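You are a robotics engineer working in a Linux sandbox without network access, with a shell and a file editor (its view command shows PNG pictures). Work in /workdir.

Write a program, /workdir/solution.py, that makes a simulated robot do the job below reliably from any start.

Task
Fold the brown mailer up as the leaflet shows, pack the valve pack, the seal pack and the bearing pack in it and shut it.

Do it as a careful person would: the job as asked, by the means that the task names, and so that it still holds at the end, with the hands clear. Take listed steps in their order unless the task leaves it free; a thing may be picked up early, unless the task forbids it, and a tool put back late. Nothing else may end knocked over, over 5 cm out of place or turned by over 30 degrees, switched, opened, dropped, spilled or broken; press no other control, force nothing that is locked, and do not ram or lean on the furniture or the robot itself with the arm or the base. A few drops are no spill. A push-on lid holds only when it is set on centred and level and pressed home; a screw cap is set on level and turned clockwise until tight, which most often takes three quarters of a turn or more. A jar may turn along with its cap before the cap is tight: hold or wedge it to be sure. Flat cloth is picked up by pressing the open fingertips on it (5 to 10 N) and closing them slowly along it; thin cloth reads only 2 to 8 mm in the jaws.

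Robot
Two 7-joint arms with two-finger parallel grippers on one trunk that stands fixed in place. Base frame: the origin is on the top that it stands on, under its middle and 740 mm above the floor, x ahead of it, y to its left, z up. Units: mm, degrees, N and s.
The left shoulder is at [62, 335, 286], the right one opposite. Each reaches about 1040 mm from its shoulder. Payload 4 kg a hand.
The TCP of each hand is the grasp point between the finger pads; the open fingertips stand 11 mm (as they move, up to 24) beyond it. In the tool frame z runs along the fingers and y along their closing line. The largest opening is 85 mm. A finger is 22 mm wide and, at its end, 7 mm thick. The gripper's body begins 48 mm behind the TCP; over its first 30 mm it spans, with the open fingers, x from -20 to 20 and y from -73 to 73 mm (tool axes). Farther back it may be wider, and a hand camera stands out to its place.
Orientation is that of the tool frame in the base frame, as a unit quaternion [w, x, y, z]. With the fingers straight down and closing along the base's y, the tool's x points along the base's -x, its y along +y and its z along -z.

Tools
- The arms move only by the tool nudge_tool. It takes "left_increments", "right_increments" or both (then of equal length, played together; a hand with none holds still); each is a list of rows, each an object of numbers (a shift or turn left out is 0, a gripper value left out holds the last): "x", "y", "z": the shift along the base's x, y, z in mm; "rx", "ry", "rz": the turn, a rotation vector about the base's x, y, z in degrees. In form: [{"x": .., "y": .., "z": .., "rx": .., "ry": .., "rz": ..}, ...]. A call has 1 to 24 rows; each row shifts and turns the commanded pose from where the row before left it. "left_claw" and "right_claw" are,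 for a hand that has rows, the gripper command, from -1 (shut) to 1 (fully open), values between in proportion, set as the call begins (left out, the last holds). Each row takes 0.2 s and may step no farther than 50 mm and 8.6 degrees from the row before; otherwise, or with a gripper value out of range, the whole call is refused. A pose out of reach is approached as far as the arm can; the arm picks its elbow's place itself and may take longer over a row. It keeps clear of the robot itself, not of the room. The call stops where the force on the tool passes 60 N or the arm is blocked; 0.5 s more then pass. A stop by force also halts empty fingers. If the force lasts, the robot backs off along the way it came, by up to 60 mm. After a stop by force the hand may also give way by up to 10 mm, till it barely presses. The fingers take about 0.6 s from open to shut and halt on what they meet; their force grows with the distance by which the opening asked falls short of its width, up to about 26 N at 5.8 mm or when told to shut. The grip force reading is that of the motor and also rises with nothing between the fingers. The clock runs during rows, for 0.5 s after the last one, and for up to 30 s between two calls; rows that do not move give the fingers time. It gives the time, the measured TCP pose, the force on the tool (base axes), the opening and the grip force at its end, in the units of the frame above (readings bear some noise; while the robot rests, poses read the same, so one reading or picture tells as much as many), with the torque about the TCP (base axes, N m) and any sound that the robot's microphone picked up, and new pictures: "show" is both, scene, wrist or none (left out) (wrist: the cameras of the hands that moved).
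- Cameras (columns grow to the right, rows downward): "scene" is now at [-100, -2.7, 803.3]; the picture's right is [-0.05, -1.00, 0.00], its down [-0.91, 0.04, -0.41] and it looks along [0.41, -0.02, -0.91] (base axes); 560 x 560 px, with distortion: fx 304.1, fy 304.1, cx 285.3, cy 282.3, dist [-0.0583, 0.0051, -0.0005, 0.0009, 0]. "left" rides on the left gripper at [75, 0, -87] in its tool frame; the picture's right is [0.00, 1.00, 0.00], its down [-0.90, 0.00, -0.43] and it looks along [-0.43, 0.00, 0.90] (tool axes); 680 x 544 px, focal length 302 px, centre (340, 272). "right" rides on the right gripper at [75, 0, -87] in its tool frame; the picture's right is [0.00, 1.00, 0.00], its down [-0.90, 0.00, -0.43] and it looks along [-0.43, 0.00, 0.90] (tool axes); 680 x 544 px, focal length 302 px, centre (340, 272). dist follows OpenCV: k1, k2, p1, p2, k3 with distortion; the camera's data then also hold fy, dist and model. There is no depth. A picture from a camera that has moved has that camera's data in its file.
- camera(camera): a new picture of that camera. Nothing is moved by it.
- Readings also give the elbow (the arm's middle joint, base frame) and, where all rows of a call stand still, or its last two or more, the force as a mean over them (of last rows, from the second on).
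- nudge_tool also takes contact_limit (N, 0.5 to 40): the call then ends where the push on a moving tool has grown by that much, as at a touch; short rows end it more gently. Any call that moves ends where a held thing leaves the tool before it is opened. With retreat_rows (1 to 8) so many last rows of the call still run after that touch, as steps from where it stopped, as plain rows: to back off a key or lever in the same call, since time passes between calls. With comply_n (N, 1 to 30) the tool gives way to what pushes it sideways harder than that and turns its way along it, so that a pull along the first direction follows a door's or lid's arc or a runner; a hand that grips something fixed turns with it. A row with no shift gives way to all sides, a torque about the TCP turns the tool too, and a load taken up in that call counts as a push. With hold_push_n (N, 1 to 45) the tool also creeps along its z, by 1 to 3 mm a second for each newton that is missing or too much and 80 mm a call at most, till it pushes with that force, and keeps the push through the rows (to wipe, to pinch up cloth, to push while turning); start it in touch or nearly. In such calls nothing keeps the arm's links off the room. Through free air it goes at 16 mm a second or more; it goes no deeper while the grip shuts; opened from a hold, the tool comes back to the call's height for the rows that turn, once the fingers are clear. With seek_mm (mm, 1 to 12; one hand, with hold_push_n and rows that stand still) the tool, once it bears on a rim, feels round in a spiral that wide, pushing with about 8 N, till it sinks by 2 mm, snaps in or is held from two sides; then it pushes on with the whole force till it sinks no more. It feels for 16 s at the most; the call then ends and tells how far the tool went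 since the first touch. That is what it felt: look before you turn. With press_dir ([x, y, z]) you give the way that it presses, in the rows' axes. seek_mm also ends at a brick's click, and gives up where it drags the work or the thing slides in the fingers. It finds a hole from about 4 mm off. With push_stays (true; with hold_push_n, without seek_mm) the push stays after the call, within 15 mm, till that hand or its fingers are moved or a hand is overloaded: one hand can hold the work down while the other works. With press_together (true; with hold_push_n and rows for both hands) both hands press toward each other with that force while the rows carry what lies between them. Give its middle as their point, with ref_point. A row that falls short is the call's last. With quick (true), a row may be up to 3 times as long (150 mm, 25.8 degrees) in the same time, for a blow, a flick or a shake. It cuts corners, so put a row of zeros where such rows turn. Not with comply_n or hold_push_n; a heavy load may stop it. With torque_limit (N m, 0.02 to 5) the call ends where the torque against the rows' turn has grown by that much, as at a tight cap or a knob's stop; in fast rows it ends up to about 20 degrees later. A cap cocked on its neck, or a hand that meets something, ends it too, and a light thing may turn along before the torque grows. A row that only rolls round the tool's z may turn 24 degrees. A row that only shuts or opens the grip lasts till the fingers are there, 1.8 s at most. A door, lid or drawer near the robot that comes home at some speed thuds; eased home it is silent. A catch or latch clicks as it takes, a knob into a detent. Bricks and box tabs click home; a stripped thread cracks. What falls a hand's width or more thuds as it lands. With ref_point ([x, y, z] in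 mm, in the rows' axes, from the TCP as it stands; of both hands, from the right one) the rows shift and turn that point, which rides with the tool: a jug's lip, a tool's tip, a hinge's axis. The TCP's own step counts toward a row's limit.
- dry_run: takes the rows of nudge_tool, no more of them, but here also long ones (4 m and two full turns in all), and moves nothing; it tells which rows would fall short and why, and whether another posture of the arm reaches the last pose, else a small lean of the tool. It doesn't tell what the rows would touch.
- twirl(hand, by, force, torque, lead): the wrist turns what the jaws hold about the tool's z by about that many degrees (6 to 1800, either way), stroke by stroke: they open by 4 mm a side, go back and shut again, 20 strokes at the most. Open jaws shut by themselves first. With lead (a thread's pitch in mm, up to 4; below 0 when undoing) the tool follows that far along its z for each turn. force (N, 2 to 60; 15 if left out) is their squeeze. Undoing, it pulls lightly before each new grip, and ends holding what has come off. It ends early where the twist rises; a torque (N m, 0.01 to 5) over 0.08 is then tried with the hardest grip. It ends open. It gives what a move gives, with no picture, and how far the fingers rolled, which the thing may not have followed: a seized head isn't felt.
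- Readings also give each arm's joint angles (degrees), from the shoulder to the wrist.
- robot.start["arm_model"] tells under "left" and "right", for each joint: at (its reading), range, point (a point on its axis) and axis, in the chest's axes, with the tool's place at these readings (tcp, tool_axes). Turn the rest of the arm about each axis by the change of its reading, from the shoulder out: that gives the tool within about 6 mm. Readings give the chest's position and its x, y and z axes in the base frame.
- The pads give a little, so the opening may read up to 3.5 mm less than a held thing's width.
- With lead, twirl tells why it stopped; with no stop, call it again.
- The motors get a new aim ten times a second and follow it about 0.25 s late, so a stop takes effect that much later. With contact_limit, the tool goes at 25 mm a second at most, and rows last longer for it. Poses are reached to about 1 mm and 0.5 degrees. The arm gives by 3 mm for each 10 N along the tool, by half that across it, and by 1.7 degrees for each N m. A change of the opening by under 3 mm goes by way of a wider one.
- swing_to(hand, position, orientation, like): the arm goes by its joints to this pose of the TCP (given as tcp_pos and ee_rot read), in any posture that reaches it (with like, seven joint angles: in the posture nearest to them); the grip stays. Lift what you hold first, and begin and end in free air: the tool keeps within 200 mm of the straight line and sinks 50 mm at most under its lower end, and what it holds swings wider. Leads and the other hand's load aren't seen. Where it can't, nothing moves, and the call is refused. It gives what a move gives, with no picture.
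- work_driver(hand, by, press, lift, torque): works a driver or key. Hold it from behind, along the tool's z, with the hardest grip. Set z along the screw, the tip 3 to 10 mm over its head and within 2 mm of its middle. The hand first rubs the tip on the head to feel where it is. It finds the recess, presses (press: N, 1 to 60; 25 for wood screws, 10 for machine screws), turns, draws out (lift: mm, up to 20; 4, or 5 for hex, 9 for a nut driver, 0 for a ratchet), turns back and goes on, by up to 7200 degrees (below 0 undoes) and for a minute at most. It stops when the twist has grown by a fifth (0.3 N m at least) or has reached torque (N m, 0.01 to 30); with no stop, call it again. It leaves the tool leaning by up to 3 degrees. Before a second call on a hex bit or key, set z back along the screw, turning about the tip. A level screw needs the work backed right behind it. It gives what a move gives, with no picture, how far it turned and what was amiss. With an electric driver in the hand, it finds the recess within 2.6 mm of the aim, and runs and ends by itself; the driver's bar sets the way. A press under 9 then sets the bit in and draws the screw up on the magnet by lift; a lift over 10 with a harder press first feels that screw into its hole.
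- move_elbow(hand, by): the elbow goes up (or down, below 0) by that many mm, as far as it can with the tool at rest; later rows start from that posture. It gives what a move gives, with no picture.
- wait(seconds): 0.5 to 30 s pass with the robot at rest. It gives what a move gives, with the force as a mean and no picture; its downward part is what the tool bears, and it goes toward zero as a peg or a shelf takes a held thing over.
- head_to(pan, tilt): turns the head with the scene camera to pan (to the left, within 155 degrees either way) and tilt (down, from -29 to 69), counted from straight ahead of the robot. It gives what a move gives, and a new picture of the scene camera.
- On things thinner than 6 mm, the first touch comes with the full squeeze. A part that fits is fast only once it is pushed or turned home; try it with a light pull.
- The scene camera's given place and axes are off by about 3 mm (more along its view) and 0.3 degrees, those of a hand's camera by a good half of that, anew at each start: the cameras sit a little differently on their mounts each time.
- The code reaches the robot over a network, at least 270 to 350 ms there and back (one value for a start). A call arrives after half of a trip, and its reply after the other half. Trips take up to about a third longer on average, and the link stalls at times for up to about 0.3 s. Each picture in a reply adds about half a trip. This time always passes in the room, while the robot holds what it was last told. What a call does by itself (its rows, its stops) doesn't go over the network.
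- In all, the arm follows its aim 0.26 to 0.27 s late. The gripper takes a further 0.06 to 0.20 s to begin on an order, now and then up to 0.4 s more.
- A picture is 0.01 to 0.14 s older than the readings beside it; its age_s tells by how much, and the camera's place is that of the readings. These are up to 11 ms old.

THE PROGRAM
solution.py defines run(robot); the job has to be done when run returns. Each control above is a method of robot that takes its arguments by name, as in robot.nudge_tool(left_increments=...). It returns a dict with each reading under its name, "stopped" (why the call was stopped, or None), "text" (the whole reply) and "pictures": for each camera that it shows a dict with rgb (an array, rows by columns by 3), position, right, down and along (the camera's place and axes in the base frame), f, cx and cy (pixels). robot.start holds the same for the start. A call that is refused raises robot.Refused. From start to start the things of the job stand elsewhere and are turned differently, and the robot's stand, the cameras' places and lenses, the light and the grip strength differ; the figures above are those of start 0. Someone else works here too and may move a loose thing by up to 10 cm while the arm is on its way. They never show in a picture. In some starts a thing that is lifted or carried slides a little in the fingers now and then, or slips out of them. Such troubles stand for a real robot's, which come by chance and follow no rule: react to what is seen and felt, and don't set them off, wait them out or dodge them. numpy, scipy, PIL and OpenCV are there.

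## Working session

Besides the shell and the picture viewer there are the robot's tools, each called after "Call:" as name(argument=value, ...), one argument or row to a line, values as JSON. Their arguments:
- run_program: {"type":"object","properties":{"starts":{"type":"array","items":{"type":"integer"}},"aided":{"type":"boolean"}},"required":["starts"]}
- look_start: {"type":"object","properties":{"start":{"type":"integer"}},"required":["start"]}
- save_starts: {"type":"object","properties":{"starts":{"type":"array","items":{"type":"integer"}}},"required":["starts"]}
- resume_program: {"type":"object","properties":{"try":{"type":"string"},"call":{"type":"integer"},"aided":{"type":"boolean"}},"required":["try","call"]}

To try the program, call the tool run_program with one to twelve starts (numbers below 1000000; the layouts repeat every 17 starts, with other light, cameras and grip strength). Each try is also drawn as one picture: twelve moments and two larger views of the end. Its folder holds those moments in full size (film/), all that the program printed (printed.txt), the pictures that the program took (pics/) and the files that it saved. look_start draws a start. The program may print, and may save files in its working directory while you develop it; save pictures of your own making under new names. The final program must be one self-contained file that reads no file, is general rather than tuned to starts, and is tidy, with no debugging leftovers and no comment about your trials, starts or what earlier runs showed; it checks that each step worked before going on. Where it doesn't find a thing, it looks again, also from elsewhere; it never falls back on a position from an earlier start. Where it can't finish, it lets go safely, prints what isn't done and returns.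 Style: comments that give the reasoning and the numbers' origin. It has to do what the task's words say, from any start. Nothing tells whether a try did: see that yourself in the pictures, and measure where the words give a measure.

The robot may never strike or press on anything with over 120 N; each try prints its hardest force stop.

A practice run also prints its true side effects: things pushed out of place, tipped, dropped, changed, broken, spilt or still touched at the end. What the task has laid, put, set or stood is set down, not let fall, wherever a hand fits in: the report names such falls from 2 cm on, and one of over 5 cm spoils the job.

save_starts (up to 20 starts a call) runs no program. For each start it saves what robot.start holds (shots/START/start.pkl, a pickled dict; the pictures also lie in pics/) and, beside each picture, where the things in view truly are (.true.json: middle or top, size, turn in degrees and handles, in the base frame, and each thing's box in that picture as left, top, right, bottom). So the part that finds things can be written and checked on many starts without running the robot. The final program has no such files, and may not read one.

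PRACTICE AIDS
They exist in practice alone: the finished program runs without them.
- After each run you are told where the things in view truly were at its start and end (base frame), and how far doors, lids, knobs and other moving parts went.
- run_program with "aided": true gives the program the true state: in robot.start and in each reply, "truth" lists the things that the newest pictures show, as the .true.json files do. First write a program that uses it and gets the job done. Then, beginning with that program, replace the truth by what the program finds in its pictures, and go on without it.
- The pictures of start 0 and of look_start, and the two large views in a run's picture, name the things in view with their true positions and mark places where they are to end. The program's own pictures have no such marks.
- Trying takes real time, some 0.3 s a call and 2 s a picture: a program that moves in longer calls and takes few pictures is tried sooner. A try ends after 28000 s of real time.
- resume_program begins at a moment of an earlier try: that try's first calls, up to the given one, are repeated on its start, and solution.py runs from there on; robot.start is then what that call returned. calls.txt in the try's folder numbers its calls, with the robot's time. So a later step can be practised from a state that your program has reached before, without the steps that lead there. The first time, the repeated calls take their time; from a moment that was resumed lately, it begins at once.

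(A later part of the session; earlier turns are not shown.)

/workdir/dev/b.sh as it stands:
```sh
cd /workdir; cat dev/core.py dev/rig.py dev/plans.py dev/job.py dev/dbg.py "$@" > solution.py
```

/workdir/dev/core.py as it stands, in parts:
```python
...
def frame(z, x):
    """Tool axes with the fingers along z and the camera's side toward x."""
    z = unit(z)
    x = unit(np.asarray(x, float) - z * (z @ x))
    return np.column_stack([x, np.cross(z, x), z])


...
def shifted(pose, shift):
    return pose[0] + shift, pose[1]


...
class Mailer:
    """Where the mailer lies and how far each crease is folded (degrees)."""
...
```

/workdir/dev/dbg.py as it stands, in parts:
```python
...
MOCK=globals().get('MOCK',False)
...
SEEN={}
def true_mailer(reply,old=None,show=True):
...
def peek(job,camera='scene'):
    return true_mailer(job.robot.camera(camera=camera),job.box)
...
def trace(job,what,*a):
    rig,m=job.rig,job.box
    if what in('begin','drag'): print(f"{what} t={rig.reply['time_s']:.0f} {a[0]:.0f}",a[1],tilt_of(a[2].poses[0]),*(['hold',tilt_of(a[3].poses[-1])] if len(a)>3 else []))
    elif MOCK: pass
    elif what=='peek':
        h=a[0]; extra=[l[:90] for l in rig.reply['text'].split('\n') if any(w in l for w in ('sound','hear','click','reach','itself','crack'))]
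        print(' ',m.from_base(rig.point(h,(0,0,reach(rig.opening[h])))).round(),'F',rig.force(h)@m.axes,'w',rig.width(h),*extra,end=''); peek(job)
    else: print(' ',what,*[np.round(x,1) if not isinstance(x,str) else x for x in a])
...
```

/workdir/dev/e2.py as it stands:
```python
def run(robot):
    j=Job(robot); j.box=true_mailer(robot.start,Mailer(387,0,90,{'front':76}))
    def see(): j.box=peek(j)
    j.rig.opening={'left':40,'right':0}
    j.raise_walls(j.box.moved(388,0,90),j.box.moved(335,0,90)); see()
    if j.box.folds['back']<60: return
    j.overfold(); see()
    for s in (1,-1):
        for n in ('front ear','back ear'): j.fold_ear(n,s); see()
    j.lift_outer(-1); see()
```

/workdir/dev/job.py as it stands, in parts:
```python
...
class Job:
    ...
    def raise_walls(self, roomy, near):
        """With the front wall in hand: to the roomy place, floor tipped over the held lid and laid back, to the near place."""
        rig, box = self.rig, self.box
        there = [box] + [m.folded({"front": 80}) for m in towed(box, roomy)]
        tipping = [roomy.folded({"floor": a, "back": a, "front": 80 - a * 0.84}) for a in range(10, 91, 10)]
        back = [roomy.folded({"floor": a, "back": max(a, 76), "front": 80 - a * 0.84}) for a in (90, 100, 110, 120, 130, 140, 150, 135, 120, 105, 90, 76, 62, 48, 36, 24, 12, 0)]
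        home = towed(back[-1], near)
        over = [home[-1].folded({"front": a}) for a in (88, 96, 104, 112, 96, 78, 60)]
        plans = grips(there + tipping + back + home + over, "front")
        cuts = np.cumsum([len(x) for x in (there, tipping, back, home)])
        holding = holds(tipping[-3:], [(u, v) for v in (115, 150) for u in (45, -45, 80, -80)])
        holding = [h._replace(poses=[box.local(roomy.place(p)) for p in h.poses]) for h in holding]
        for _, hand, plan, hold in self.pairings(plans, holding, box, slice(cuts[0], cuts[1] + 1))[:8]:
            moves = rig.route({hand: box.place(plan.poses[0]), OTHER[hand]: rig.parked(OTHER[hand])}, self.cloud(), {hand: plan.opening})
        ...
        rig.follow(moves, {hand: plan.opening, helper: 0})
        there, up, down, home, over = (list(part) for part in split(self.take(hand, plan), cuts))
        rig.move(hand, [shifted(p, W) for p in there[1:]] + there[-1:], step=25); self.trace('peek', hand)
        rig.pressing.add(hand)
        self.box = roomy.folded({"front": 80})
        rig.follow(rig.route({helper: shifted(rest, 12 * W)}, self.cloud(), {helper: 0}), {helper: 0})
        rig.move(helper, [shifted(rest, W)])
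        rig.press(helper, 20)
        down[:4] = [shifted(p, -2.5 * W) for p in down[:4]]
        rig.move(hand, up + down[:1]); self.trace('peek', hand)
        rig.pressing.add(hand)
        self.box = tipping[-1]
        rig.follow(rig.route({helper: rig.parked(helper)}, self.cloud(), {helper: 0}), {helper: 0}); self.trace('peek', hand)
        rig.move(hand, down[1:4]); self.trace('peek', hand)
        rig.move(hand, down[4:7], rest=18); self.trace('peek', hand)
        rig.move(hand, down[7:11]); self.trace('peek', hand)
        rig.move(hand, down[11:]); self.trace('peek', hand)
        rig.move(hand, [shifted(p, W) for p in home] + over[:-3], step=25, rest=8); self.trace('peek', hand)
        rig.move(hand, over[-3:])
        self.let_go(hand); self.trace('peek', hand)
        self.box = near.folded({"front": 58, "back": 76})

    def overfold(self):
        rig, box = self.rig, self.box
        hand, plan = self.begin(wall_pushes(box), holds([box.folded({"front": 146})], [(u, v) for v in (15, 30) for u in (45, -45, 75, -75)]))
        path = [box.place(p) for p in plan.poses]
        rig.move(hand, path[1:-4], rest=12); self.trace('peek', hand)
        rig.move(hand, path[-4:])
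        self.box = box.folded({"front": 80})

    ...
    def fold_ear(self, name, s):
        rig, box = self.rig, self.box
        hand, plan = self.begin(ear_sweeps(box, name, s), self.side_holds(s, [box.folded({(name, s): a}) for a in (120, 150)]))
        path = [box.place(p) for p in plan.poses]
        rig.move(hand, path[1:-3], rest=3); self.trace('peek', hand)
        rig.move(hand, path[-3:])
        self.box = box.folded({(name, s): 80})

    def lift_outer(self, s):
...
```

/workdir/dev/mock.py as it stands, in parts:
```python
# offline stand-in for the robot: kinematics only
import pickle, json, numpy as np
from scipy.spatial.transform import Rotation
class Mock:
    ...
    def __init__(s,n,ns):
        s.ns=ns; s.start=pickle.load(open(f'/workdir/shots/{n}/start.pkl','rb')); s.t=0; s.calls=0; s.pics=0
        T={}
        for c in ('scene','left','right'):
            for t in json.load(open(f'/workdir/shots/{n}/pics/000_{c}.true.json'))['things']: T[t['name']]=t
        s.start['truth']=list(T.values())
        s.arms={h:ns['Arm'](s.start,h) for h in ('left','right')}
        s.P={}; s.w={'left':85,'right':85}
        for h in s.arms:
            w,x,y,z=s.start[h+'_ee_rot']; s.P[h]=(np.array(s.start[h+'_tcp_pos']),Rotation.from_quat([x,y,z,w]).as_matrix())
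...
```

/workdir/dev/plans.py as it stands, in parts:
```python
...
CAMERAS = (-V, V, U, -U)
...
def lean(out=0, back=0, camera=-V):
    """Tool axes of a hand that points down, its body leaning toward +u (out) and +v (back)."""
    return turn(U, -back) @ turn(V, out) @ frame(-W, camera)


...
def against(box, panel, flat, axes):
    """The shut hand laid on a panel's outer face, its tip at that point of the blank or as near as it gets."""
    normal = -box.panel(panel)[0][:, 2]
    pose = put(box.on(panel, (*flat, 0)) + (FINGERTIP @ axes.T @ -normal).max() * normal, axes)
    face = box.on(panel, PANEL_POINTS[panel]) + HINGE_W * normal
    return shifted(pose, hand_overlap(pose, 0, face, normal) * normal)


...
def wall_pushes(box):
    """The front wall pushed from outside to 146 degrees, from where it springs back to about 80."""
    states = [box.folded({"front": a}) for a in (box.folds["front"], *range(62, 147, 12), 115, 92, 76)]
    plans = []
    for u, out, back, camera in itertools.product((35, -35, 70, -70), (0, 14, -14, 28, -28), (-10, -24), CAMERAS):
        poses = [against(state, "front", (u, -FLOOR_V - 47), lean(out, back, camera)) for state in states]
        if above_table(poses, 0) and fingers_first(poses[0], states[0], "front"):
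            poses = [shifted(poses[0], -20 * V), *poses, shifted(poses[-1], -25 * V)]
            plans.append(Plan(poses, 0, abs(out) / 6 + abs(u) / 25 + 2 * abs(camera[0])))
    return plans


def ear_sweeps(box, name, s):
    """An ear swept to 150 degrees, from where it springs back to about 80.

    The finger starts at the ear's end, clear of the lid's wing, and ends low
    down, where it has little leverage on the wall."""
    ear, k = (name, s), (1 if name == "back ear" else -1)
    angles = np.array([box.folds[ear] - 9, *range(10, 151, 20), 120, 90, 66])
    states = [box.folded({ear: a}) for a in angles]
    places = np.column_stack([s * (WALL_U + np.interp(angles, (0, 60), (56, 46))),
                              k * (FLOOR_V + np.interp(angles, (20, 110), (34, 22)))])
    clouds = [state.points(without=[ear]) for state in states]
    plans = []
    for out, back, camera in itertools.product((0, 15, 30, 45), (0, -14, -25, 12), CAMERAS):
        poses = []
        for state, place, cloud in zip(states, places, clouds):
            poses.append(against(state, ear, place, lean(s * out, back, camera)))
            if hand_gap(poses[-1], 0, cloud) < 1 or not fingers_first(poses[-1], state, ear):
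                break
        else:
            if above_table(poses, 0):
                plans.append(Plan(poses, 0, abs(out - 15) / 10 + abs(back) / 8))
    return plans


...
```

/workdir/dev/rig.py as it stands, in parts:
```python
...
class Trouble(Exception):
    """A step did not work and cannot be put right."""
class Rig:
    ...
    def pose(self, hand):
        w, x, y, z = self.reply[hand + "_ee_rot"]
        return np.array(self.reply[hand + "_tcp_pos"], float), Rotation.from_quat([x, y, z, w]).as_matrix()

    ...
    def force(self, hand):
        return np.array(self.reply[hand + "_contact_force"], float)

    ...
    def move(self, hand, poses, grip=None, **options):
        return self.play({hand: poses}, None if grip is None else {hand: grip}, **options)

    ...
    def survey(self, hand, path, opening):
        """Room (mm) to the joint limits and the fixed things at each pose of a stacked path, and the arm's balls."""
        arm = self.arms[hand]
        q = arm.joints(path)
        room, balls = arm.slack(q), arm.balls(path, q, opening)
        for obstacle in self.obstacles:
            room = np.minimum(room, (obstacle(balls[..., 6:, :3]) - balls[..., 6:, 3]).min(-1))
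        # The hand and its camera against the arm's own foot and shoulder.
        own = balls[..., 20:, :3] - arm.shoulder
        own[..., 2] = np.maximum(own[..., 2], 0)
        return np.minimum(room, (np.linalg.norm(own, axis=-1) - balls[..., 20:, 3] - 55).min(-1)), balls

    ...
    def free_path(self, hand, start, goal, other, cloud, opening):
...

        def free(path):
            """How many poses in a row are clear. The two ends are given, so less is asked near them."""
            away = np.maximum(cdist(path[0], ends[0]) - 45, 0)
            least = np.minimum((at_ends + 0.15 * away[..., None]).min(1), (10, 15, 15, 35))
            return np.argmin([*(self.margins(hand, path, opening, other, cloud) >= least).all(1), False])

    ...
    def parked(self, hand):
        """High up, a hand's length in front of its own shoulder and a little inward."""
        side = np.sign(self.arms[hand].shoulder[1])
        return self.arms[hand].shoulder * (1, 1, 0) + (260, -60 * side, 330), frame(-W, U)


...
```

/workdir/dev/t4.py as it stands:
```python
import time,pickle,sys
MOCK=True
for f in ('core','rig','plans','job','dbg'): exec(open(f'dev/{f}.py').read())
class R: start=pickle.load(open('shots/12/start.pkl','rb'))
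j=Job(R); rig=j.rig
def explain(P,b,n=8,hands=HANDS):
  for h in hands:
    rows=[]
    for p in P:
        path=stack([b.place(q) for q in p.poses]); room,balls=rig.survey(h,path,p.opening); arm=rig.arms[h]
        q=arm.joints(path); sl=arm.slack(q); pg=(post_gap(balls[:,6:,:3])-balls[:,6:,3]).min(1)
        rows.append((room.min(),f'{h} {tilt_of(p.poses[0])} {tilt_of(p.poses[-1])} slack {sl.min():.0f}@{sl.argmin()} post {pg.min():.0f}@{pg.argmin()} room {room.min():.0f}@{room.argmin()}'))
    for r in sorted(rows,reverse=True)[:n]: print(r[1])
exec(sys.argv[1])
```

```bash
cd /workdir; python3 - <<'E'
p='dev/rig.py'; s=open(p).read()
s=s.replace('''        side = np.sign(self.arms[hand].shoulder[1])
        return self.arms[hand].shoulder * (1, 1, 0) + (260, -60 * side, 330), frame(-W, U)
''','''        arm = self.arms[hand]
        joints = arm.joints((arm.shoulder * (1, 1, 0) + (260, -60 * np.sign(arm.shoulder[1]), 330), frame(-W, U)))
        joints[6] = np.clip(arm.joints(self.aim[hand])[6], -100, 100)
        return arm.pose(joints)
''')
open(p,'w').write(s)
p='dev/mock.py'; s=open(p).read()
s=s.replace("""        T={}
        for c in""","""        T={}
        if os.environ.get('FROM'): s.start=pickle.load(open(os.environ['FROM'],'rb'))
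        else:
         for c in""").replace("        s.start['truth']=list(T.values())","         s.start['truth']=list(T.values())").replace("import pickle, json,","import os, pickle, json,")
open(p,'w').write(s)
p='dev/dbg.py'; s=open(p).read()
s+='''
def keep(robot):
    if not MOCK: pickle.dump(dict(robot.start),open('start.pkl','wb'))
'''
open(p,'w').write(s)
p='dev/e2.py'; s=open(p).read()
s=s.replace("    j=Job(robot);","    keep(robot); j=Job(robot);")
open(p,'w').write(s)
E
sh dev/b.sh dev/e2.py; python3 dev/mock.py 12 2>&1 | grep -v '^ '
```

```text
begin t=0 18 left lean(-0,-14,-u)@[ 30. -86.  79.] hold lean(-0,22,+u)@[-45. 149.   6.]
begin t=49 23 right lean(-0,-24,-v)@[ -70. -124.   33.] hold lean(-0,-0,-u)@[75. 15.  3.]
begin t=63 28 left lean(15,-0,-v)@[158. -96.  31.] hold lean(-0,-0,-v)@[-45. -10.   3.]
begin t=78 37 left lean(32,-21,-v)@[156. 114.  25.] hold lean(-0,-0,-v)@[-45. -10.   3.]
begin t=85 27 right lean(-15,-0,-u)@[-158.  -98.   30.] hold lean(-0,-0,-v)@[ 45. -10.   3.]
begin t=100 36 right lean(-32,-21,+v)@[-156.  114.   25.] hold lean(-0,-0,-v)@[ 45. -10.   3.]
begin t=112 38 right lean(-0,-15,-u)@[-250.    7.    3.] hold lean(-0,-0,-v)@[ 45. -10.   3.]
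begin t=127 11 right lean(-38,-30,-v)@[-221.  -25.   60.] hold lean(22,-0,+u)@[ 45. -10.   7.]
start 12 sim 146 calls 64 pics 7 cpu 24.9
```

Call:
resume_program(
  try="019_start12",
  call=23,
  aided=true,
)

```text
start 12: the program ran to its end; ended at 113 s after 29 calls; force stops 0; side effects: none; picture: runs/027_start12/film.png
truly, at the start (base frame, mm): brown mailer middle [265.0, -62.0, 2.0], turned 105.0 degrees; valve pack middle [279.0, -392.0, 10.0], turned 102.0 degrees; brown mailer inside top [262.0, -63.0, 3.0], turned 105.0 degrees; seal pack middle [171.0, -310.0, 9.0], turned 112.0 degrees; bearing pack middle [71.0, 183.0, 9.0], turned 96.0 degrees; brown mailer left inner wall middle [320.0, -264.0, 2.0], turned to 0.0 degrees (shut 90.0, open 0.0); brown mailer front wall middle [360.0, -36.0, 2.0], turned to 0.0 degrees (shut 90.0, open 0.0); brown mailer left front ear middle [394.0, -167.0, 2.0], turned to -0.0 degrees (shut 90.0, open 0.0); brown mailer left wall top middle [311.0, -231.0, 2.0], turned to 0.0 degrees (shut 90.0, open 0.0); brown mailer left outer wall middle [302.0, -197.0, 2.0], turned to 0.0 degrees (shut 90.0, open 0.0); brown mailer right front ear middle [324.0, 93.0, 2.0], turned to -0.0 degrees (shut 90.0, open 0.0); brown mailer left back ear middle [207.0, -217.0, 2.0], turned to 0.0 degrees (shut 90.0, open 0.0)
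truly, at the end (base frame, mm): brown mailer middle [335.0, 0.0, 2.0], turned 90.0 degrees; valve pack middle [279.0, -392.0, 10.0], turned 102.0 degrees; brown mailer inside top [331.0, 0.0, 3.0], turned 90.0 degrees; seal pack middle [171.0, -310.0, 9.0], turned 112.0 degrees; bearing pack middle [43.0, 193.0, 9.0], turned 59.0 degrees; brown mailer front wall middle [422.0, 0.0, 26.0], turned to 51.2 degrees (shut 90.0, open 0.0); brown mailer right front ear middle [422.0, 135.0, 25.0], turned to -1.0 degrees (shut 90.0, open 0.0); brown mailer left front ear middle [421.0, -135.0, 25.0], turned to -1.0 degrees (shut 90.0, open 0.0); brown mailer right outer wall middle [336.0, 140.0, 2.0], turned to 0.1 degrees (shut 90.0, open 0.0); brown mailer right wall top middle [336.0, 175.0, 2.0], turned to 0.0 degrees (shut 90.0, open 0.0); brown mailer back wall middle [244.0, 1.0, 21.0], turned to 38.0 degrees (shut 90.0, open 0.0); brown mailer left outer wall middle [335.0, -140.0, 2.0], turned to 0.3 degrees (shut 90.0, open 0.0); brown mailer right inner wall middle [336.0, 209.0, 2.0], turned to -0.0 degrees (shut 90.0, open 0.0); brown mailer right back ear middle [246.0, 135.0, 20.0], turned to 0.2 degrees (shut 90.0, open 0.0); brown mailer left wall top middle [335.0, -175.0, 2.0], turned to 0.0 degrees (shut 90.0, open 0.0); brown mailer left back ear middle [245.0, -134.0, 20.0], turned to 0.5 degrees (shut 90.0, open 0.0)
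truly, parts that move: brown mailer left inner wall turns from 90 (shut) to 0 (open) degrees: 0 at the start, 0 to 0 on the way, -0 at the end; brown mailer front wall turns from 90 (shut) to 0 (open) degrees: 0 at the start, 0 to 111.1 on the way, 51.2 at the end; brown mailer left front ear turns from 90 (shut) to 0 (open) degrees: -0 at the start, -1 to -0 on the way, -1 at the end; brown mailer left wall top turns from 90 (shut) to 0 (open) degrees: 0 at the start, 0 to 0 on the way, 0 at the end; brown mailer left outer wall turns from 90 (shut) to 0 (open) degrees: 0 at the start, 0 to 0.3 on the way, 0.3 at the end; brown mailer right front ear turns from 90 (shut) to 0 (open) degrees: -0 at the start, -1 to -0 on the way, -1 at the end; brown mailer left back ear turns from 90 (shut) to 0 (open) degrees: 0 at the start, 0 to 0.5 on the way, 0.5 at the end; brown mailer back wall turns from 90 (shut) to 0 (open) degrees: -0.4 at the start, -0.4 to 89.1 on the way, 38 at the end
   T X=388 Y=1 fe+=-1 fe-=-1 front=76 yaw=90
begin t=50 21 left lean(-0,-14,-u)@[ 30. -86.  79.] hold lean(-0,22,+v)@[-46. 115.   7.]
  [ 31. -74.  30.] F [0.4 0.  0.9] w 3.2   T X=389
  [ 29. -73.  32.] F [0.2 0.7 0.5] w 2.5   T X=388 Y=-1 front=79
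  [ 32.  68. 164.] F [-0.7 -2.8  2.6] w 3.1   T X=322 Y=0 back=89 front=6 lid=1 tilt=89 yaw=91
  [ 31.  68. 163.] F [ 0.2  0.7 -0.7] w 2.6   T X=290 back=56 front=33 tilt=61 yaw=90
  [ 32. 137. 145.] F [0.1 0.2 0. ] w 2.6   T X=220 front=42 tilt=57
  [ 30. 188.  99.] F [0.  0.  0.2] w 2.6   T X=150 Y=-1 back=38 front=73 tilt=31
  [ 32.  67. 165.] F [-1.1  0.7 -0.2] w 2.6   T X=283 Y=0 back=47 front=41 tilt=53
  [ 31. -73.  32.] F [0.8 0.4 0.4] w 2.6   T X=389 Y=-1 back=38 front=79 tilt=1
  [32. -3. 30.] F [ 0.6 -0.7  0.9] w 2.6   T X=335 Y=0 front=111 tilt=0
  [ 31. -52.  67.] F [-0.1 -0.4 -0.2] w 30.0   T front=51
   T
```

```bash
cd /workdir; cp runs/027_start12/start.pkl dev/s019.pkl; python3 - <<'E'
p='dev/job.py'; s=open(p).read()
s=s.replace("for a in range(10, 91, 10)]","for a in range(10, 101, 10)]")
s=s.replace("(90, 100, 110, 120, 130, 140, 150, 135,","(100, 107, 114, 121, 130, 140, 150, 135,")
s=s.replace("""        down[:4] = [shifted(p, -2.5 * W) for p in down[:4]]
        rig.move(hand, up + down[:1]); self.trace('peek', hand)
""","""        rig.move(hand, up + [shifted(down[0], -3.5 * W)], rest=2); self.trace('peek', hand)
        sink = 3.5 + np.clip((14 - rig.force(hand)[2]) / 3.3, -2, 3)
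        down[:4] = [shifted(p, -sink * share * W) for p, share in zip(down, (1, 1, 0.8, 0.5))]
        rig.move(hand, down[:1]); self.trace('peek', hand)
""")
s=s.replace("rig.move(hand, down[1:4]); self.trace('peek', hand)\n","rig.move(hand, down[1:4]); self.trace('peek', hand)\n        if not MOCK and SEEN['back'] < 100: raise Trouble('slid')\n")
open(p,'w').write(s)
E
sh dev/b.sh dev/e2.py; FROM=dev/s019.pkl python3 dev/mock.py 12 2>&1 | grep -v '^ '
```

```text
begin t=50 21 left lean(-0,-14,-u)@[ 30. -86.  79.] hold lean(-0,22,+v)@[-45. 149.   7.]
begin t=49 23 right lean(-0,-24,-v)@[ -70. -124.   33.] hold lean(-0,-0,-u)@[75. 15.  3.]
begin t=62 28 left lean(15,-0,-v)@[158. -96.  31.] hold lean(-0,-0,-v)@[-45. -10.   3.]
begin t=77 37 left lean(32,-21,-v)@[156. 114.  25.] hold lean(-0,-0,-v)@[-45. -10.   3.]
begin t=85 27 right lean(-15,-0,-u)@[-158.  -98.   30.] hold lean(-0,-0,-v)@[ 45. -10.   3.]
begin t=100 36 right lean(-32,-21,+v)@[-156.  114.   25.] hold lean(-0,-0,-v)@[ 45. -10.   3.]
begin t=112 38 right lean(-0,-15,-u)@[-250.    7.    3.] hold lean(-0,-0,-v)@[ 45. -10.   3.]
begin t=127 11 right lean(-38,-30,-v)@[-221.  -25.   60.] hold lean(22,-0,+u)@[ 45. -10.   7.]
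start 12 sim 146 calls 65 pics 7 cpu 20.4
```

Call:
resume_program(
  try="019_start12",
  call=23,
  aided=true,
)

```text
start 12: the program crashed; ended at 163 s after 47 calls; force stops 1, the hardest at 60 N; side effects: spares mailer is still touched; picture: runs/028_start12/film.png
truly, at the start (base frame, mm): brown mailer middle [265.0, -62.0, 2.0], turned 105.0 degrees; valve pack middle [279.0, -392.0, 10.0], turned 102.0 degrees; brown mailer inside top [262.0, -63.0, 3.0], turned 105.0 degrees; seal pack middle [171.0, -310.0, 9.0], turned 112.0 degrees; bearing pack middle [71.0, 183.0, 9.0], turned 96.0 degrees; brown mailer left inner wall middle [320.0, -264.0, 2.0], turned to 0.0 degrees (shut 90.0, open 0.0); brown mailer front wall middle [360.0, -36.0, 2.0], turned to 0.0 degrees (shut 90.0, open 0.0); brown mailer left front ear middle [394.0, -167.0, 2.0], turned to -0.0 degrees (shut 90.0, open 0.0); brown mailer left wall top middle [311.0, -231.0, 2.0], turned to 0.0 degrees (shut 90.0, open 0.0); brown mailer left outer wall middle [302.0, -197.0, 2.0], turned to 0.0 degrees (shut 90.0, open 0.0); brown mailer right front ear middle [324.0, 93.0, 2.0], turned to -0.0 degrees (shut 90.0, open 0.0); brown mailer left back ear middle [207.0, -217.0, 2.0], turned to 0.0 degrees (shut 90.0, open 0.0)
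truly, at the end (base frame, mm): brown mailer middle [338.0, 0.0, 2.0], turned 90.0 degrees; valve pack middle [279.0, -392.0, 10.0], turned 102.0 degrees; brown mailer inside top [334.0, 0.0, 3.0], turned 90.0 degrees; seal pack middle [171.0, -310.0, 9.0], turned 112.0 degrees; bearing pack middle [71.0, 183.0, 9.0], turned 96.0 degrees; brown mailer front wall middle [413.0, 0.0, 32.0], turned to 73.8 degrees (shut 90.0, open 0.0); brown mailer left outer wall middle [337.0, -140.0, 2.0], turned to 0.3 degrees (shut 90.0, open 0.0); brown mailer back wall middle [259.0, 0.0, 31.0], turned to 67.3 degrees (shut 90.0, open 0.0); brown mailer left front ear middle [412.0, -135.0, 30.0], turned to -0.5 degrees (shut 90.0, open 0.0); brown mailer right front ear middle [385.0, 111.0, 39.0], turned to 78.2 degrees (shut 90.0, open 0.0); brown mailer left back ear middle [259.0, -135.0, 29.0], turned to 0.1 degrees (shut 90.0, open 0.0); brown mailer left wall top middle [337.0, -175.0, 2.0], turned to -0.0 degrees (shut 90.0, open 0.0); brown mailer lid middle [228.0, 0.0, 122.0], turned to 5.6 degrees (shut 90.0, open 0.0); brown mailer left inner wall middle [337.0, -209.0, 2.0], turned to -0.0 degrees (shut 90.0, open 0.0); brown mailer right outer wall middle [338.0, 140.0, 2.0], turned to 0.2 degrees (shut 90.0, open 0.0); brown mailer right lid wing middle [228.0, 121.0, 123.0], turned to 0.4 degrees (shut 90.0, open 0.0)
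truly, parts that move: brown mailer left inner wall turns from 90 (shut) to 0 (open) degrees: 0 at the start, 0 to 0 on the way, -0 at the end; brown mailer front wall turns from 90 (shut) to 0 (open) degrees: 0 at the start, -53.6 to 139.4 on the way, 73.8 at the end; brown mailer left front ear turns from 90 (shut) to 0 (open) degrees: -0 at the start, -9.3 to 0.1 on the way, -0.5 at the end; brown mailer left wall top turns from 90 (shut) to 0 (open) degrees: 0 at the start, 0 to 0 on the way, -0 at the end; brown mailer left outer wall turns from 90 (shut) to 0 (open) degrees: 0 at the start, -0.7 to 0.3 on the way, 0.3 at the end; brown mailer right front ear turns from 90 (shut) to 0 (open) degrees: -0 at the start, -9.3 to 145.9 on the way, 78.2 at the end; brown mailer left back ear turns from 90 (shut) to 0 (open) degrees: 0 at the start, 0 to 0.5 on the way, 0.1 at the end; brown mailer back wall turns from 90 (shut) to 0 (open) degrees: -0.4 at the start, -0.4 to 139.1 on the way, 67.3 at the end
30. 140. 145.] F [-0.7  2.   5.6] w 2.6   T X=287 back=120 front=-21 tilt=121
  [ 30. 190. 100.] F [0.1 3.  8.9] w 3.0   T X=267 back=139 be+=-3 fe+=0 fe-=0 front=-54 lid=19 o+=-2 tilt=158
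  [ 30.  67. 166.] F [0.1 0.2 0.6] w 2.6   T X=326 Y=-1 back=91 be+=0 front=2 lid=6 o+=-0 tilt=93
  [ 31. -73.  32.] F [-0.9  0.6  1.2] w 2.6   T X=389 Y=0 back=63 front=79 tilt=1
  [31. -3. 29.] F [0.1 0.1 1.6] w 3.2   T X=336 back=65 front=112 tilt=0
  [ 30. -52.  66.] F [-0.1  0.6  0.1] w 30.1   T Y=1 back=67 front=51
   T 
begin t=113 24 right lean(-0,-10,-v)@[ -70. -137.   21.] hold lean(-0,-0,-u)@[75. 30.  3.]
  [-71. -35.  37.] F [ 0.4 -6.5  3.9] w 0.2   T fe+=-9 fe-=-9 front=139
   T Y=0 fe+=-0 fe-=-0 front=78
begin t=131 28 left lean(15,-0,-v)@[158. -98.  30.] hold lean(-0,-0,-v)@[-45. -10.   3.]
  [ 74. -37.  32.] F [0.5 0.9 1.2] w 0.1   T Y=1 fe+=146 front=75
   T fe+=78 front=74
begin t=150 -71 right lean(31,-12,+u)@[155. 123.  15.] hold lean(-0,-22,-v)@[  0. -10.   7.]
WHY an arm was stopped on its way plans 5 holds 128 ranked {'left': (0, 128), 'right': (2, 125)} pairs 2
WHY left lean(7,-17,-v)@[ 31. -23. 102.] [[145.5 -24.2  25.   97.8]] can leave True
WHY right lean(-0,0,-v)@[-46. -10.   2.] [[ 54.7 -24.2   0.8   2.3]] can leave True
WHY -70 right lean(31,-12,+u)@[155. 123.  15.] lean(-0,-22,-v)@[  0. -10.   7.]
WHY -71 right lean(31,-12,-u)@[155. 123.  15.] lean(-0,-22,-v)@[  0. -10.   7.]
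Traceback (most recent call last):
  File "solution.py", line 1051, in run
    for n in ('front ear','back ear'): j.fold_ear(n,s); see()
                                       ~~~~~~~~~~^^^^^
  File "solution.py", line 961, in fold_ear
    hand, plan = self.begin(ear_sweeps(box, name, s), self.side_holds(s, [box.folded({(name, s): a}) for a in (120, 150)]))
                 ~~~~~~~~~~^^^^^^^^^^^^^^^^^^^^^^^^^^^^^^^^^^^^^^^^^^^^^^^^^^^^^^^^^^^^^^^^^^^^^^^^^^^^^^^^^^^^^^^^^^^^^^^^
  File "solution.py", line 1032, in begin_why
    try: return _begin(job,plans,holding,*a,**k)
                ~~~~~~^^^^^^^^^^^^^^^^^^^^^^^^^^
  File "solution.py", line 860, in begin
    rig.follow(moves, grip)
    ~~~~~~~~~~^^^^^^^^^^^^^
  File "solution.py", line 519, in follow
    raise Trouble("an arm was stopped on its way")
<run_path>.Trouble: an arm was stopped on its way
```

```bash
cd /workdir
sed -n 1,8p runs/028_start12/printed.txt; grep -n "" runs/028_start12/calls.txt | sed -n '60,72p'
python3 - <<'E'
p='dev/rig.py'; s=open(p).read()
s=s.replace('''
        def free(path):''','''        if at_ends[1, 1] < -2.5:
            return None

        def free(path):''')
open(p,'w').write(s)
p='dev/job.py'; s=open(p).read()
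s=s.replace("121, 130, 140, 150, 135,","121, 128, 135, 141, 130,")
s=s.replace('{"front": 146}','{"front": 141}')
open(p,'w').write(s)
p='dev/plans.py'; s=open(p).read()
s=s.replace("range(62, 147, 12)","range(63, 142, 13)").replace("to 146 degrees","to 141 degrees")
s=s.replace('''    for out, back, camera in itertools.product((0, 15, 30, 45), (0, -14, -25, 12), CAMERAS):
        poses = []
        for state, place, cloud in zip(states, places, clouds):
            poses.append(against(state, ear, place, lean(s * out, back, camera)))
''','''    leans = [(0, 0), (-14, -14), (-25, -25), (12, 12), (12 * k, 0), (24 * k, 0), (10, -14), (22, -14), (5, -25)]
    for (out, late), (first, last), camera in itertools.product([(0, 0), (15, 15), (30, 30), (45, 30), (35, 10)], leans, CAMERAS):
        poses = []
        for state, place, cloud, share in zip(states, places, clouds, np.clip(np.maximum.accumulate(angles) / 110, 0, 1)):
            poses.append(against(state, ear, place, lean(s * (out + share * (late - out)), first + share * (last - first), camera)))
''').replace("abs(out - 15) / 10 + abs(back) / 8","abs(out - 15) / 10 + abs(first - last) / 8 + abs(last) / 8")
open(p,'w').write(s)
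E
python3 dev/t4.py "
for a in (58,67,76):
  b=Mailer(335,0,90,{'front':74,'back':a,'lid':5}); j.box=b; t=time.time(); P=ear_sweeps(b,'back ear',1); print(a,len(P),time.time()-t); explain(P,b,3,['left'])
  for x in j.pairings(P,j.side_holds(1,[b.folded({('back ear',1):150})]),b)[:2]: print(round(x[0]),x[1],tilt_of(x[2].poses[0]),tilt_of(x[3].poses[-1]))
"
```

```text
   T X=388 Y=1 fe+=-1 fe-=-1 front=76 yaw=90
begin t=50 21 left lean(-0,-14,-u)@[ 30. -86.  79.] hold lean(-0,22,+v)@[-46. 150.   7.]
  [ 30. -74.  30.] F [0.1 0.4 1.4] w 3.3   T 
  [ 29. -72.  31.] F [-0.2  0.9  1.6] w 2.6   T X=389 Y=0 front=80
  [ 31.  91. 163.] F [ 1.7 -0.7  9.1] w 2.6   T X=311 Y=1 back=99 front=-2 tilt=99
  [ 31.  92. 163.] F [ 3.  -0.1 11.9] w 2.6   T 
  [ 31.  92. 162.] F [0.3 0.3 8.4] w 2.6   T Y=0 tilt=100
  [ 30. 140. 145.] F [-0.7  2.   5.6] w 2.6   T X=287 back=120 front=-21 tilt=121
60:60 131.0 s nudge_tool
61:61 131.4 s camera
62:62 140.1 s nudge_tool
63:63 141.6 s nudge_tool
64:64 142.7 s nudge_tool
65:65 144.6 s nudge_tool
66:66 147.7 s nudge_tool
67:67 148.0 s camera
68:68 149.7 s nudge_tool
69:69 150.0 s camera
70:70 162.5 s nudge_tool
58 18 1.3174026012420654
left lean(45,-0,-v)@[157. 111.  14.] lean(30,-0,-v)@[138.  51.  44.] slack -61@0 post 197@8 room -61@0
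left lean(45,4,-v)@[157. 109.  15.] lean(32,-21,-v)@[138.  51.  44.] slack -78@0 post 205@0 room -78@0
left lean(45,4,+v)@[157. 109.  15.] lean(32,-21,+v)@[138.  51.  44.] slack -78@0 post 197@0 room -78@0
67 25 1.4396986961364746
left lean(46,-10,-v)@[157. 110.  20.] lean(31,-12,-v)@[138.  45.  41.] slack -9@0 post 206@0 room -9@0
left lean(36,-11,-v)@[156. 116.  18.] lean(10,-14,-v)@[149.  49.  39.] slack -16@0 post 200@0 room -16@0
left lean(31,-12,+u)@[155. 123.  14.] lean(31,-12,+u)@[137.  44.  41.] slack -20@0 post 192@0 room -20@0
-73 right lean(31,-12,+u)@[155. 123.  14.] lean(-0,-22,+v)@[  0. -10.   7.]
-73 right lean(31,-12,-u)@[155. 123.  14.] lean(-0,-22,-v)@[  0. -10.   7.]
76 12 1.1843783855438232
left lean(38,-20,-v)@[156. 114.  25.] lean(11,-25,-v)@[149.  43.  36.] slack 31@0 post 203@0 room 31@0
left lean(48,-17,-v)@[156. 112.  25.] lean(32,-21,-v)@[138.  39.  37.] slack 28@0 post 206@0 room 28@0
left lean(46,-10,-v)@[157. 103.  27.] lean(31,-12,-v)@[138.  38.  37.] slack -4@0 post 212@0 room -4@0
20 left lean(38,-20,-v)@[156. 114.  25.] lean(-0,-0,-u)@[-70. -10.   3.]
18 left lean(48,-17,-v)@[156. 112.  25.] lean(-0,-0,-u)@[-45. -10.   3.]
```

```bash
cd /workdir; python3 - <<'E'
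p='dev/plans.py'; s=open(p).read()
s=s.replace("np.interp(angles, (20, 110), (34, 22))","np.interp(angles, (20, 110), (40, 24))")
s=s.replace("[(0, 0), (15, 15), (30, 30), (45, 30), (35, 10)]","[(0, 0), (12, 12), (24, 12), (36, 24)]")
s=s.replace("leans = [(0, 0), (-14, -14), (-25, -25), (12, 12), (12 * k, 0), (24 * k, 0), (10, -14), (22, -14), (5, -25)]","leans = [(0, 0), (-12, -12), (-24, -24), (12, 12), (12 * k, 0), (0, -14)]")
open(p,'w').write(s)
E
python3 dev/t4.py "
for a in (60,67,76):
  b=Mailer(335,0,90,{'front':74,'back':a,'lid':5}); j.box=b; t=time.time(); P=ear_sweeps(b,'back ear',1); print(a,len(P),time.time()-t); explain(P,b,3,['left'])
  for x in j.pairings(P,j.side_holds(1,[b.folded({('back ear',1):150})]),b)[:2]: print(round(x[0]),x[1],tilt_of(x[2].poses[0]),tilt_of(x[3].poses[-1]))
b=Mailer(335,0,90,{'front':74,'back':67,'lid':5}); ear=('back ear',1)
for out in (0,12,24):
 for back in (0,-12,-24):
  for cam in (-V,U):
    r=[]
    for a in (-9,10,30,70,110,150):
        st=b.folded({ear:a}); p=against(st,ear,(WALL_U+np.interp(a,(0,60),(56,46)),FLOOR_V+np.interp(a,(20,110),(40,24))),lean(out,back,cam))
        r.append({short(n):round(g) for n in PANELS if n!=ear and (g:=hand_gap(p,0,st.on(n,PANEL_POINTS[n])))<2})
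    print(out,back,cam,r)
"
```

```text
60 17 0.8853299617767334
left lean(37,-10,-v)@[157. 115.  20.] lean(24,-11,-v)@[139.  52.  47.] slack -25@0 post 201@0 room -25@0
left lean(37,-10,+v)@[157. 115.  20.] lean(24,-11,+v)@[139.  52.  47.] slack -25@0 post 181@8 room -25@0
left lean(24,-0,+u)@[157. 113.  21.] lean(12,-14,+u)@[139.  52.  47.] slack -69@0 post 181@0 room -69@0
67 12 0.6463603973388672
left lean(38,-19,-v)@[156. 114.  25.] lean(26,-22,-v)@[139.  46.  45.] slack 26@0 post 203@0 room 26@0
left lean(38,-19,+v)@[156. 114.  25.] lean(26,-22,+v)@[139.  46.  45.] slack 16@7 post 203@0 room 16@7
left lean(37,-10,-v)@[157. 110.  27.] lean(24,-11,-v)@[139.  46.  45.] slack -19@0 post 206@0 room -19@0
17 left lean(38,-19,-v)@[156. 114.  25.] lean(-0,-0,-u)@[-45. -10.   3.]
3 left lean(38,-19,+v)@[156. 114.  25.] lean(-0,-0,-u)@[-45. -10.   3.]
76 11 0.576287031173706
left lean(26,-22,+u)@[155. 120.  29.] lean(13,-23,+u)@[139.  40.  41.] slack 36@0 post 195@0 room 36@0
left lean(26,-22,-u)@[155. 120.  29.] lean(13,-23,-u)@[139.  40.  41.] slack 36@0 post 195@0 room 36@0
left lean(38,-19,-v)@[157. 106.  33.] lean(26,-22,-v)@[139.  40.  41.] slack 33@0 post 210@0 room 33@0
21 left lean(38,-19,-v)@[157. 106.  33.] lean(-0,-0,-u)@[-45. -10.   3.]
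20 left lean(26,-22,-u)@[155. 120.  29.] lean(-0,-0,-v)@[-70. -10.   3.]
0 0 [-0. -1. -0.] [{'lid': -4, 'w+': -20}, {'w+': -10}, {'w+': -7}, {}, {}, {}]
0 0 [1. 0. 0.] [{'lid': 2, 'w+': -15}, {'w+': -8}, {'w+': -10}, {}, {}, {}]
0 -12 [-0. -1. -0.] [{'lid': -5, 'w+': -11}, {'w+': -6}, {'w+': 1}, {}, {}, {}]
0 -12 [1. 0. 0.] [{'lid': 1, 'w+': -16}, {'w+': -6}, {'w+': -4}, {}, {}, {}]
0 -24 [-0. -1. -0.] [{'lid': -4, 'w+': -9}, {'w+': -1}, {}, {}, {}, {}]
0 -24 [1. 0. 0.] [{'w+': -18}, {'w+': -4}, {'w+': -1}, {}, {}, {}]
12 0 [-0. -1. -0.] [{'w+': -15}, {'w+': -3}, {}, {}, {}, {}]
12 0 [1. 0. 0.] [{'w+': -6}, {}, {}, {}, {}, {'lid': 2, 'w+': 0}]
12 -12 [-0. -1. -0.] [{'w+': -9}, {}, {}, {}, {}, {}]
12 -12 [1. 0. 0.] [{'w+': -4}, {}, {}, {}, {}, {}]
12 -24 [-0. -1. -0.] [{'w+': -7}, {}, {}, {}, {}, {}]
12 -24 [1. 0. 0.] [{}, {}, {}, {}, {}, {}]
24 0 [-0. -1. -0.] [{'w+': -11}, {'w+': -1}, {}, {}, {}, {}]
24 0 [1. 0. 0.] [{'w+': -1}, {}, {}, {}, {}, {'lid': 1, 'w+': -2}]
24 -12 [-0. -1. -0.] [{'w+': -6}, {}, {}, {}, {}, {}]
24 -12 [1. 0. 0.] [{'w+': 2}, {}, {}, {}, {}, {}]
24 -24 [-0. -1. -0.] [{'w+': -5}, {}, {}, {}, {}, {}]
24 -24 [1. 0. 0.] [{}, {}, {}, {}, {}, {}]
```

```bash
cd /workdir; python3 - <<'E'
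p='dev/plans.py'; s=open(p).read()
s=s.replace("np.interp(angles, (0, 60), (56, 46))","np.interp(angles, (0, 20, 60), (61, 56, 46))")
s=s.replace("np.interp(angles, (20, 110), (40, 24))","np.interp(angles, (20, 110), (37, 24))")
s=s.replace("box.folds[ear] - 9","box.folds[ear] - 7")
open(p,'w').write(s)
open('dev/e2.py','w').write('''def run(robot):
    keep(robot); j=Job(robot); j.box=true_mailer(robot.start,Mailer(338,0,90,{'front':74,'back':67,'lid':5,('front ear',1):78}))
    def see(): j.box=peek(j)
    j.rig.opening={'left':0,'right':0}
    j.fold_ear('back ear',1); see()
    for n in ('front ear','back ear'): j.fold_ear(n,-1); see()
    j.lift_outer(-1); see()
    j.lift_outer(1); see()
''')
E
python3 dev/t4.py "
for a in (60,67,76):
  b=Mailer(335,0,90,{'front':74,'back':a,'lid':5}); j.box=b; t=time.time(); P=ear_sweeps(b,'back ear',1); print(a,len(P),time.time()-t)
  for x in j.pairings(P,j.side_holds(1,[b.folded({('back ear',1):150})]),b)[:2]: print(round(x[0]),x[1],tilt_of(x[2].poses[0]),tilt_of(x[3].poses[-1]))
"; sh dev/b.sh dev/e2.py; MOCKFIX=1 FROM=dev/s019.pkl python3 dev/mock.py 12 2>&1 | grep -v '^ '
```

```text
60 18 0.8373534679412842
67 17 0.7793433666229248
22 left lean(26,-22,-v)@[162. 119.  19.] lean(-0,-0,-u)@[-70. -10.   3.]
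13 left lean(38,-19,-v)@[162. 119.  19.] lean(-0,-0,-u)@[-45. -10.   3.]
76 13 0.7746496200561523
21 left lean(38,-19,-v)@[163. 104.  30.] lean(-0,-0,-u)@[-45. -10.   3.]
20 left lean(26,-22,-u)@[161. 117.  27.] lean(-0,-0,-v)@[-70. -10.   3.]
begin t=50 23 left lean(26,-22,-v)@[162. 119.  19.] hold lean(-0,-0,-v)@[-70. -10.   3.]
begin t=12 28 right lean(-12,-0,-u)@[-164. -101.   30.] hold lean(-0,-0,-v)@[ 45. -10.   3.]
begin t=25 28 right lean(-38,-19,-u)@[-161.  122.   18.] hold lean(-0,-0,-v)@[ 45. -10.   3.]
begin t=33 38 right lean(-0,-15,-u)@[-250.    7.    3.] hold lean(-0,-0,-v)@[ 45. -10.   3.]
begin t=45 15 right lean(-38,-30,-v)@[-221.  -25.   60.] hold lean(22,-0,+u)@[45. 20.  7.]
begin t=63 23 left lean(-0,-15,+u)@[250.   7.   3.] hold lean(-0,-0,-v)@[-45. -10.   3.]
begin t=78 9 left lean(38,-30,-v)@[221. -25.  60.] hold lean(-0,22,+u)@[-70. -10.   6.]
start 12 sim 97 calls 50 pics 5 cpu 12.3
```

Call:
resume_program(
  try="028_start12",
  call=69,
  aided=true,
)

```text
start 12: the program crashed; ended at 208 s after 27 calls; force stops 1, the hardest at 60 N; side effects: spares mailer is still touched; picture: runs/029_start12/film.png
truly, at the start (base frame, mm): brown mailer middle [265.0, -62.0, 2.0], turned 105.0 degrees; valve pack middle [279.0, -392.0, 10.0], turned 102.0 degrees; brown mailer inside top [262.0, -63.0, 3.0], turned 105.0 degrees; seal pack middle [171.0, -310.0, 9.0], turned 112.0 degrees; bearing pack middle [71.0, 183.0, 9.0], turned 96.0 degrees; brown mailer left inner wall middle [320.0, -264.0, 2.0], turned to 0.0 degrees (shut 90.0, open 0.0); brown mailer front wall middle [360.0, -36.0, 2.0], turned to 0.0 degrees (shut 90.0, open 0.0); brown mailer left front ear middle [394.0, -167.0, 2.0], turned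 to -0.0 degrees (shut 90.0, open 0.0); brown mailer left wall top middle [311.0, -231.0, 2.0], turned to 0.0 degrees (shut 90.0, open 0.0); brown mailer left outer wall middle [302.0, -197.0, 2.0], turned to 0.0 degrees (shut 90.0, open 0.0); brown mailer right front ear middle [324.0, 93.0, 2.0], turned to -0.0 degrees (shut 90.0, open 0.0); brown mailer left back ear middle [207.0, -217.0, 2.0], turned to 0.0 degrees (shut 90.0, open 0.0)
truly, at the end (base frame, mm): brown mailer middle [308.0, -18.0, 2.0], turned 89.0 degrees; valve pack middle [279.0, -392.0, 10.0], turned 102.0 degrees; brown mailer inside top [304.0, -18.0, 3.0], turned 89.0 degrees; seal pack middle [171.0, -310.0, 9.0], turned 112.0 degrees; bearing pack middle [71.0, 183.0, 9.0], turned 96.0 degrees; brown mailer front wall middle [384.0, -20.0, 31.0], turned to 72.4 degrees (shut 90.0, open 0.0); brown mailer right front ear middle [358.0, 92.0, 39.0], turned to 77.2 degrees (shut 90.0, open 0.0); brown mailer left inner wall middle [305.0, -219.0, 23.0], turned to 42.7 degrees (shut 90.0, open 0.0); brown mailer back wall middle [230.0, -17.0, 31.0], turned to 67.4 degrees (shut 90.0, open 0.0); brown mailer right outer wall middle [311.0, 122.0, 2.0], turned to 0.2 degrees (shut 90.0, open 0.0); brown mailer left wall top middle [306.0, -193.0, 2.0], turned to -0.3 degrees (shut 90.0, open 0.0); brown mailer left front ear middle [354.0, -130.0, 39.0], turned to 77.9 degrees (shut 90.0, open 0.0); brown mailer right back ear middle [232.0, 118.0, 29.0], turned to 0.0 degrees (shut 90.0, open 0.0); brown mailer right wall top middle [311.0, 156.0, 2.0], turned to 0.0 degrees (shut 90.0, open 0.0); brown mailer left outer wall middle [306.0, -158.0, 2.0], turned to 0.2 degrees (shut 90.0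, open 0.0); brown mailer left back ear middle [256.0, -127.0, 41.0], turned to 81.0 degrees (shut 90.0, open 0.0)
truly, parts that move: brown mailer left inner wall turns from 90 (shut) to 0 (open) degrees: 0 at the start, 0 to 87.8 on the way, 42.7 at the end; brown mailer front wall turns from 90 (shut) to 0 (open) degrees: 0 at the start, -53.6 to 139.1 on the way, 72.4 at the end; brown mailer left front ear turns from 90 (shut) to 0 (open) degrees: -0 at the start, -8.8 to 145.2 on the way, 77.9 at the end; brown mailer left wall top turns from 90 (shut) to 0 (open) degrees: 0 at the start, -0.3 to 10.7 on the way, -0.3 at the end; brown mailer left outer wall turns from 90 (shut) to 0 (open) degrees: 0 at the start, -0.7 to 0.3 on the way, 0.2 at the end; brown mailer right front ear turns from 90 (shut) to 0 (open) degrees: -0 at the start, -8.8 to 145.5 on the way, 77.2 at the end; brown mailer left back ear turns from 90 (shut) to 0 (open) degrees: 0 at the start, 0 to 150.6 on the way, 81 at the end; brown mailer back wall turns from 90 (shut) to 0 (open) degrees: -0.4 at the start, -0.4 to 139.1 on the way, 67.4 at the end
   T X=335 back=67 fe+=78 front=74 yaw=90
begin t=147 25 left lean(26,-22,-v)@[162. 120.  19.] hold lean(-0,-0,-v)@[-70. -10.   3.]
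  [70. 45. 37.] F [ 0.3 -0.5 -0.8] w 0.0   T Y=-12 yaw=89
   T 
begin t=160 28 right lean(-12,-0,-u)@[-163. -102.   30.] hold lean(-0,-0,-v)@[ 45. -10.   3.]
  [-73. -39.  35.] F [-0.2  1.3  0.8] w 0.2   T X=334 fe-=145
   T fe-=78 front=72
begin t=178 27 right lean(-38,-19,-v)@[-163.  112.   22.] hold lean(-0,-0,-v)@[ 45. -10.   3.]
  [-70.  46.  37.] F [-1.1 -0.2  0.8] w 0.2   T X=335 back=69 be-=150 lid=5
   T back=68 be-=81
begin t=189 37 right lean(-0,-15,+u)@[-250.    7.    3.] hold lean(-0,-0,-v)@[ 45. -10.   3.]
  edge -0.6
  bite [-17.3  -1.3   0.8]
  [-179.    8.   64.] F [-0.1 -0.4  1.9] w 0.2   T Y=-13 i-=88 t-=11
begin t=205 17 right lean(-38,-30,-v)@[-221.  -25.   60.] hold lean(22,-0,+u)@[45. 20.  7.]
WHY an arm was stopped on its way plans 7 holds 110 ranked {'left': (0, 107), 'right': (3, 109)} pairs 3
WHY left lean(9,-5,-v)@[32. 17.  5.] [[ 46.7 156.3   1.3   2.2]] can leave True
WHY right lean(-11,-26,+u)@[-213.    6.   93.] [[162.2 156.3  25.   82.1]] can leave True
WHY 19 right lean(-38,-30,-v)@[-221.  -25.   60.] lean(22,-0,+u)@[45. 20.  7.]
WHY 17 right lean(-38,-15,-v)@[-224.  -13.   64.] lean(22,-0,+u)@[45. 20.  7.]
WHY 5 right lean(-38,0,-v)@[-225.    0.   66.] lean(22,-0,-v)@[45. 20.  6.]
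Traceback (most recent call last):
  File "solution.py", line 1052, in run
    j.lift_outer(-1); see()
    ~~~~~~~~~~~~^^^^
  File "solution.py", line 976, in lift_outer
    hand, plan = self.begin(grips(states, panel), holding)
                 ~~~~~~~~~~^^^^^^^^^^^^^^^^^^^^^^^^^^^^^^^
  File "solution.py", line 1035, in begin_why
    try: return _begin(job,plans,holding,*a,**k)
                ~~~~~~^^^^^^^^^^^^^^^^^^^^^^^^^^
  File "solution.py", line 863, in begin
    rig.follow(moves, grip)
    ~~~~~~~~~~^^^^^^^^^^^^^
  File "solution.py", line 521, in follow
    raise Trouble("an arm was stopped on its way")
<run_path>.Trouble: an arm was stopped on its way
```

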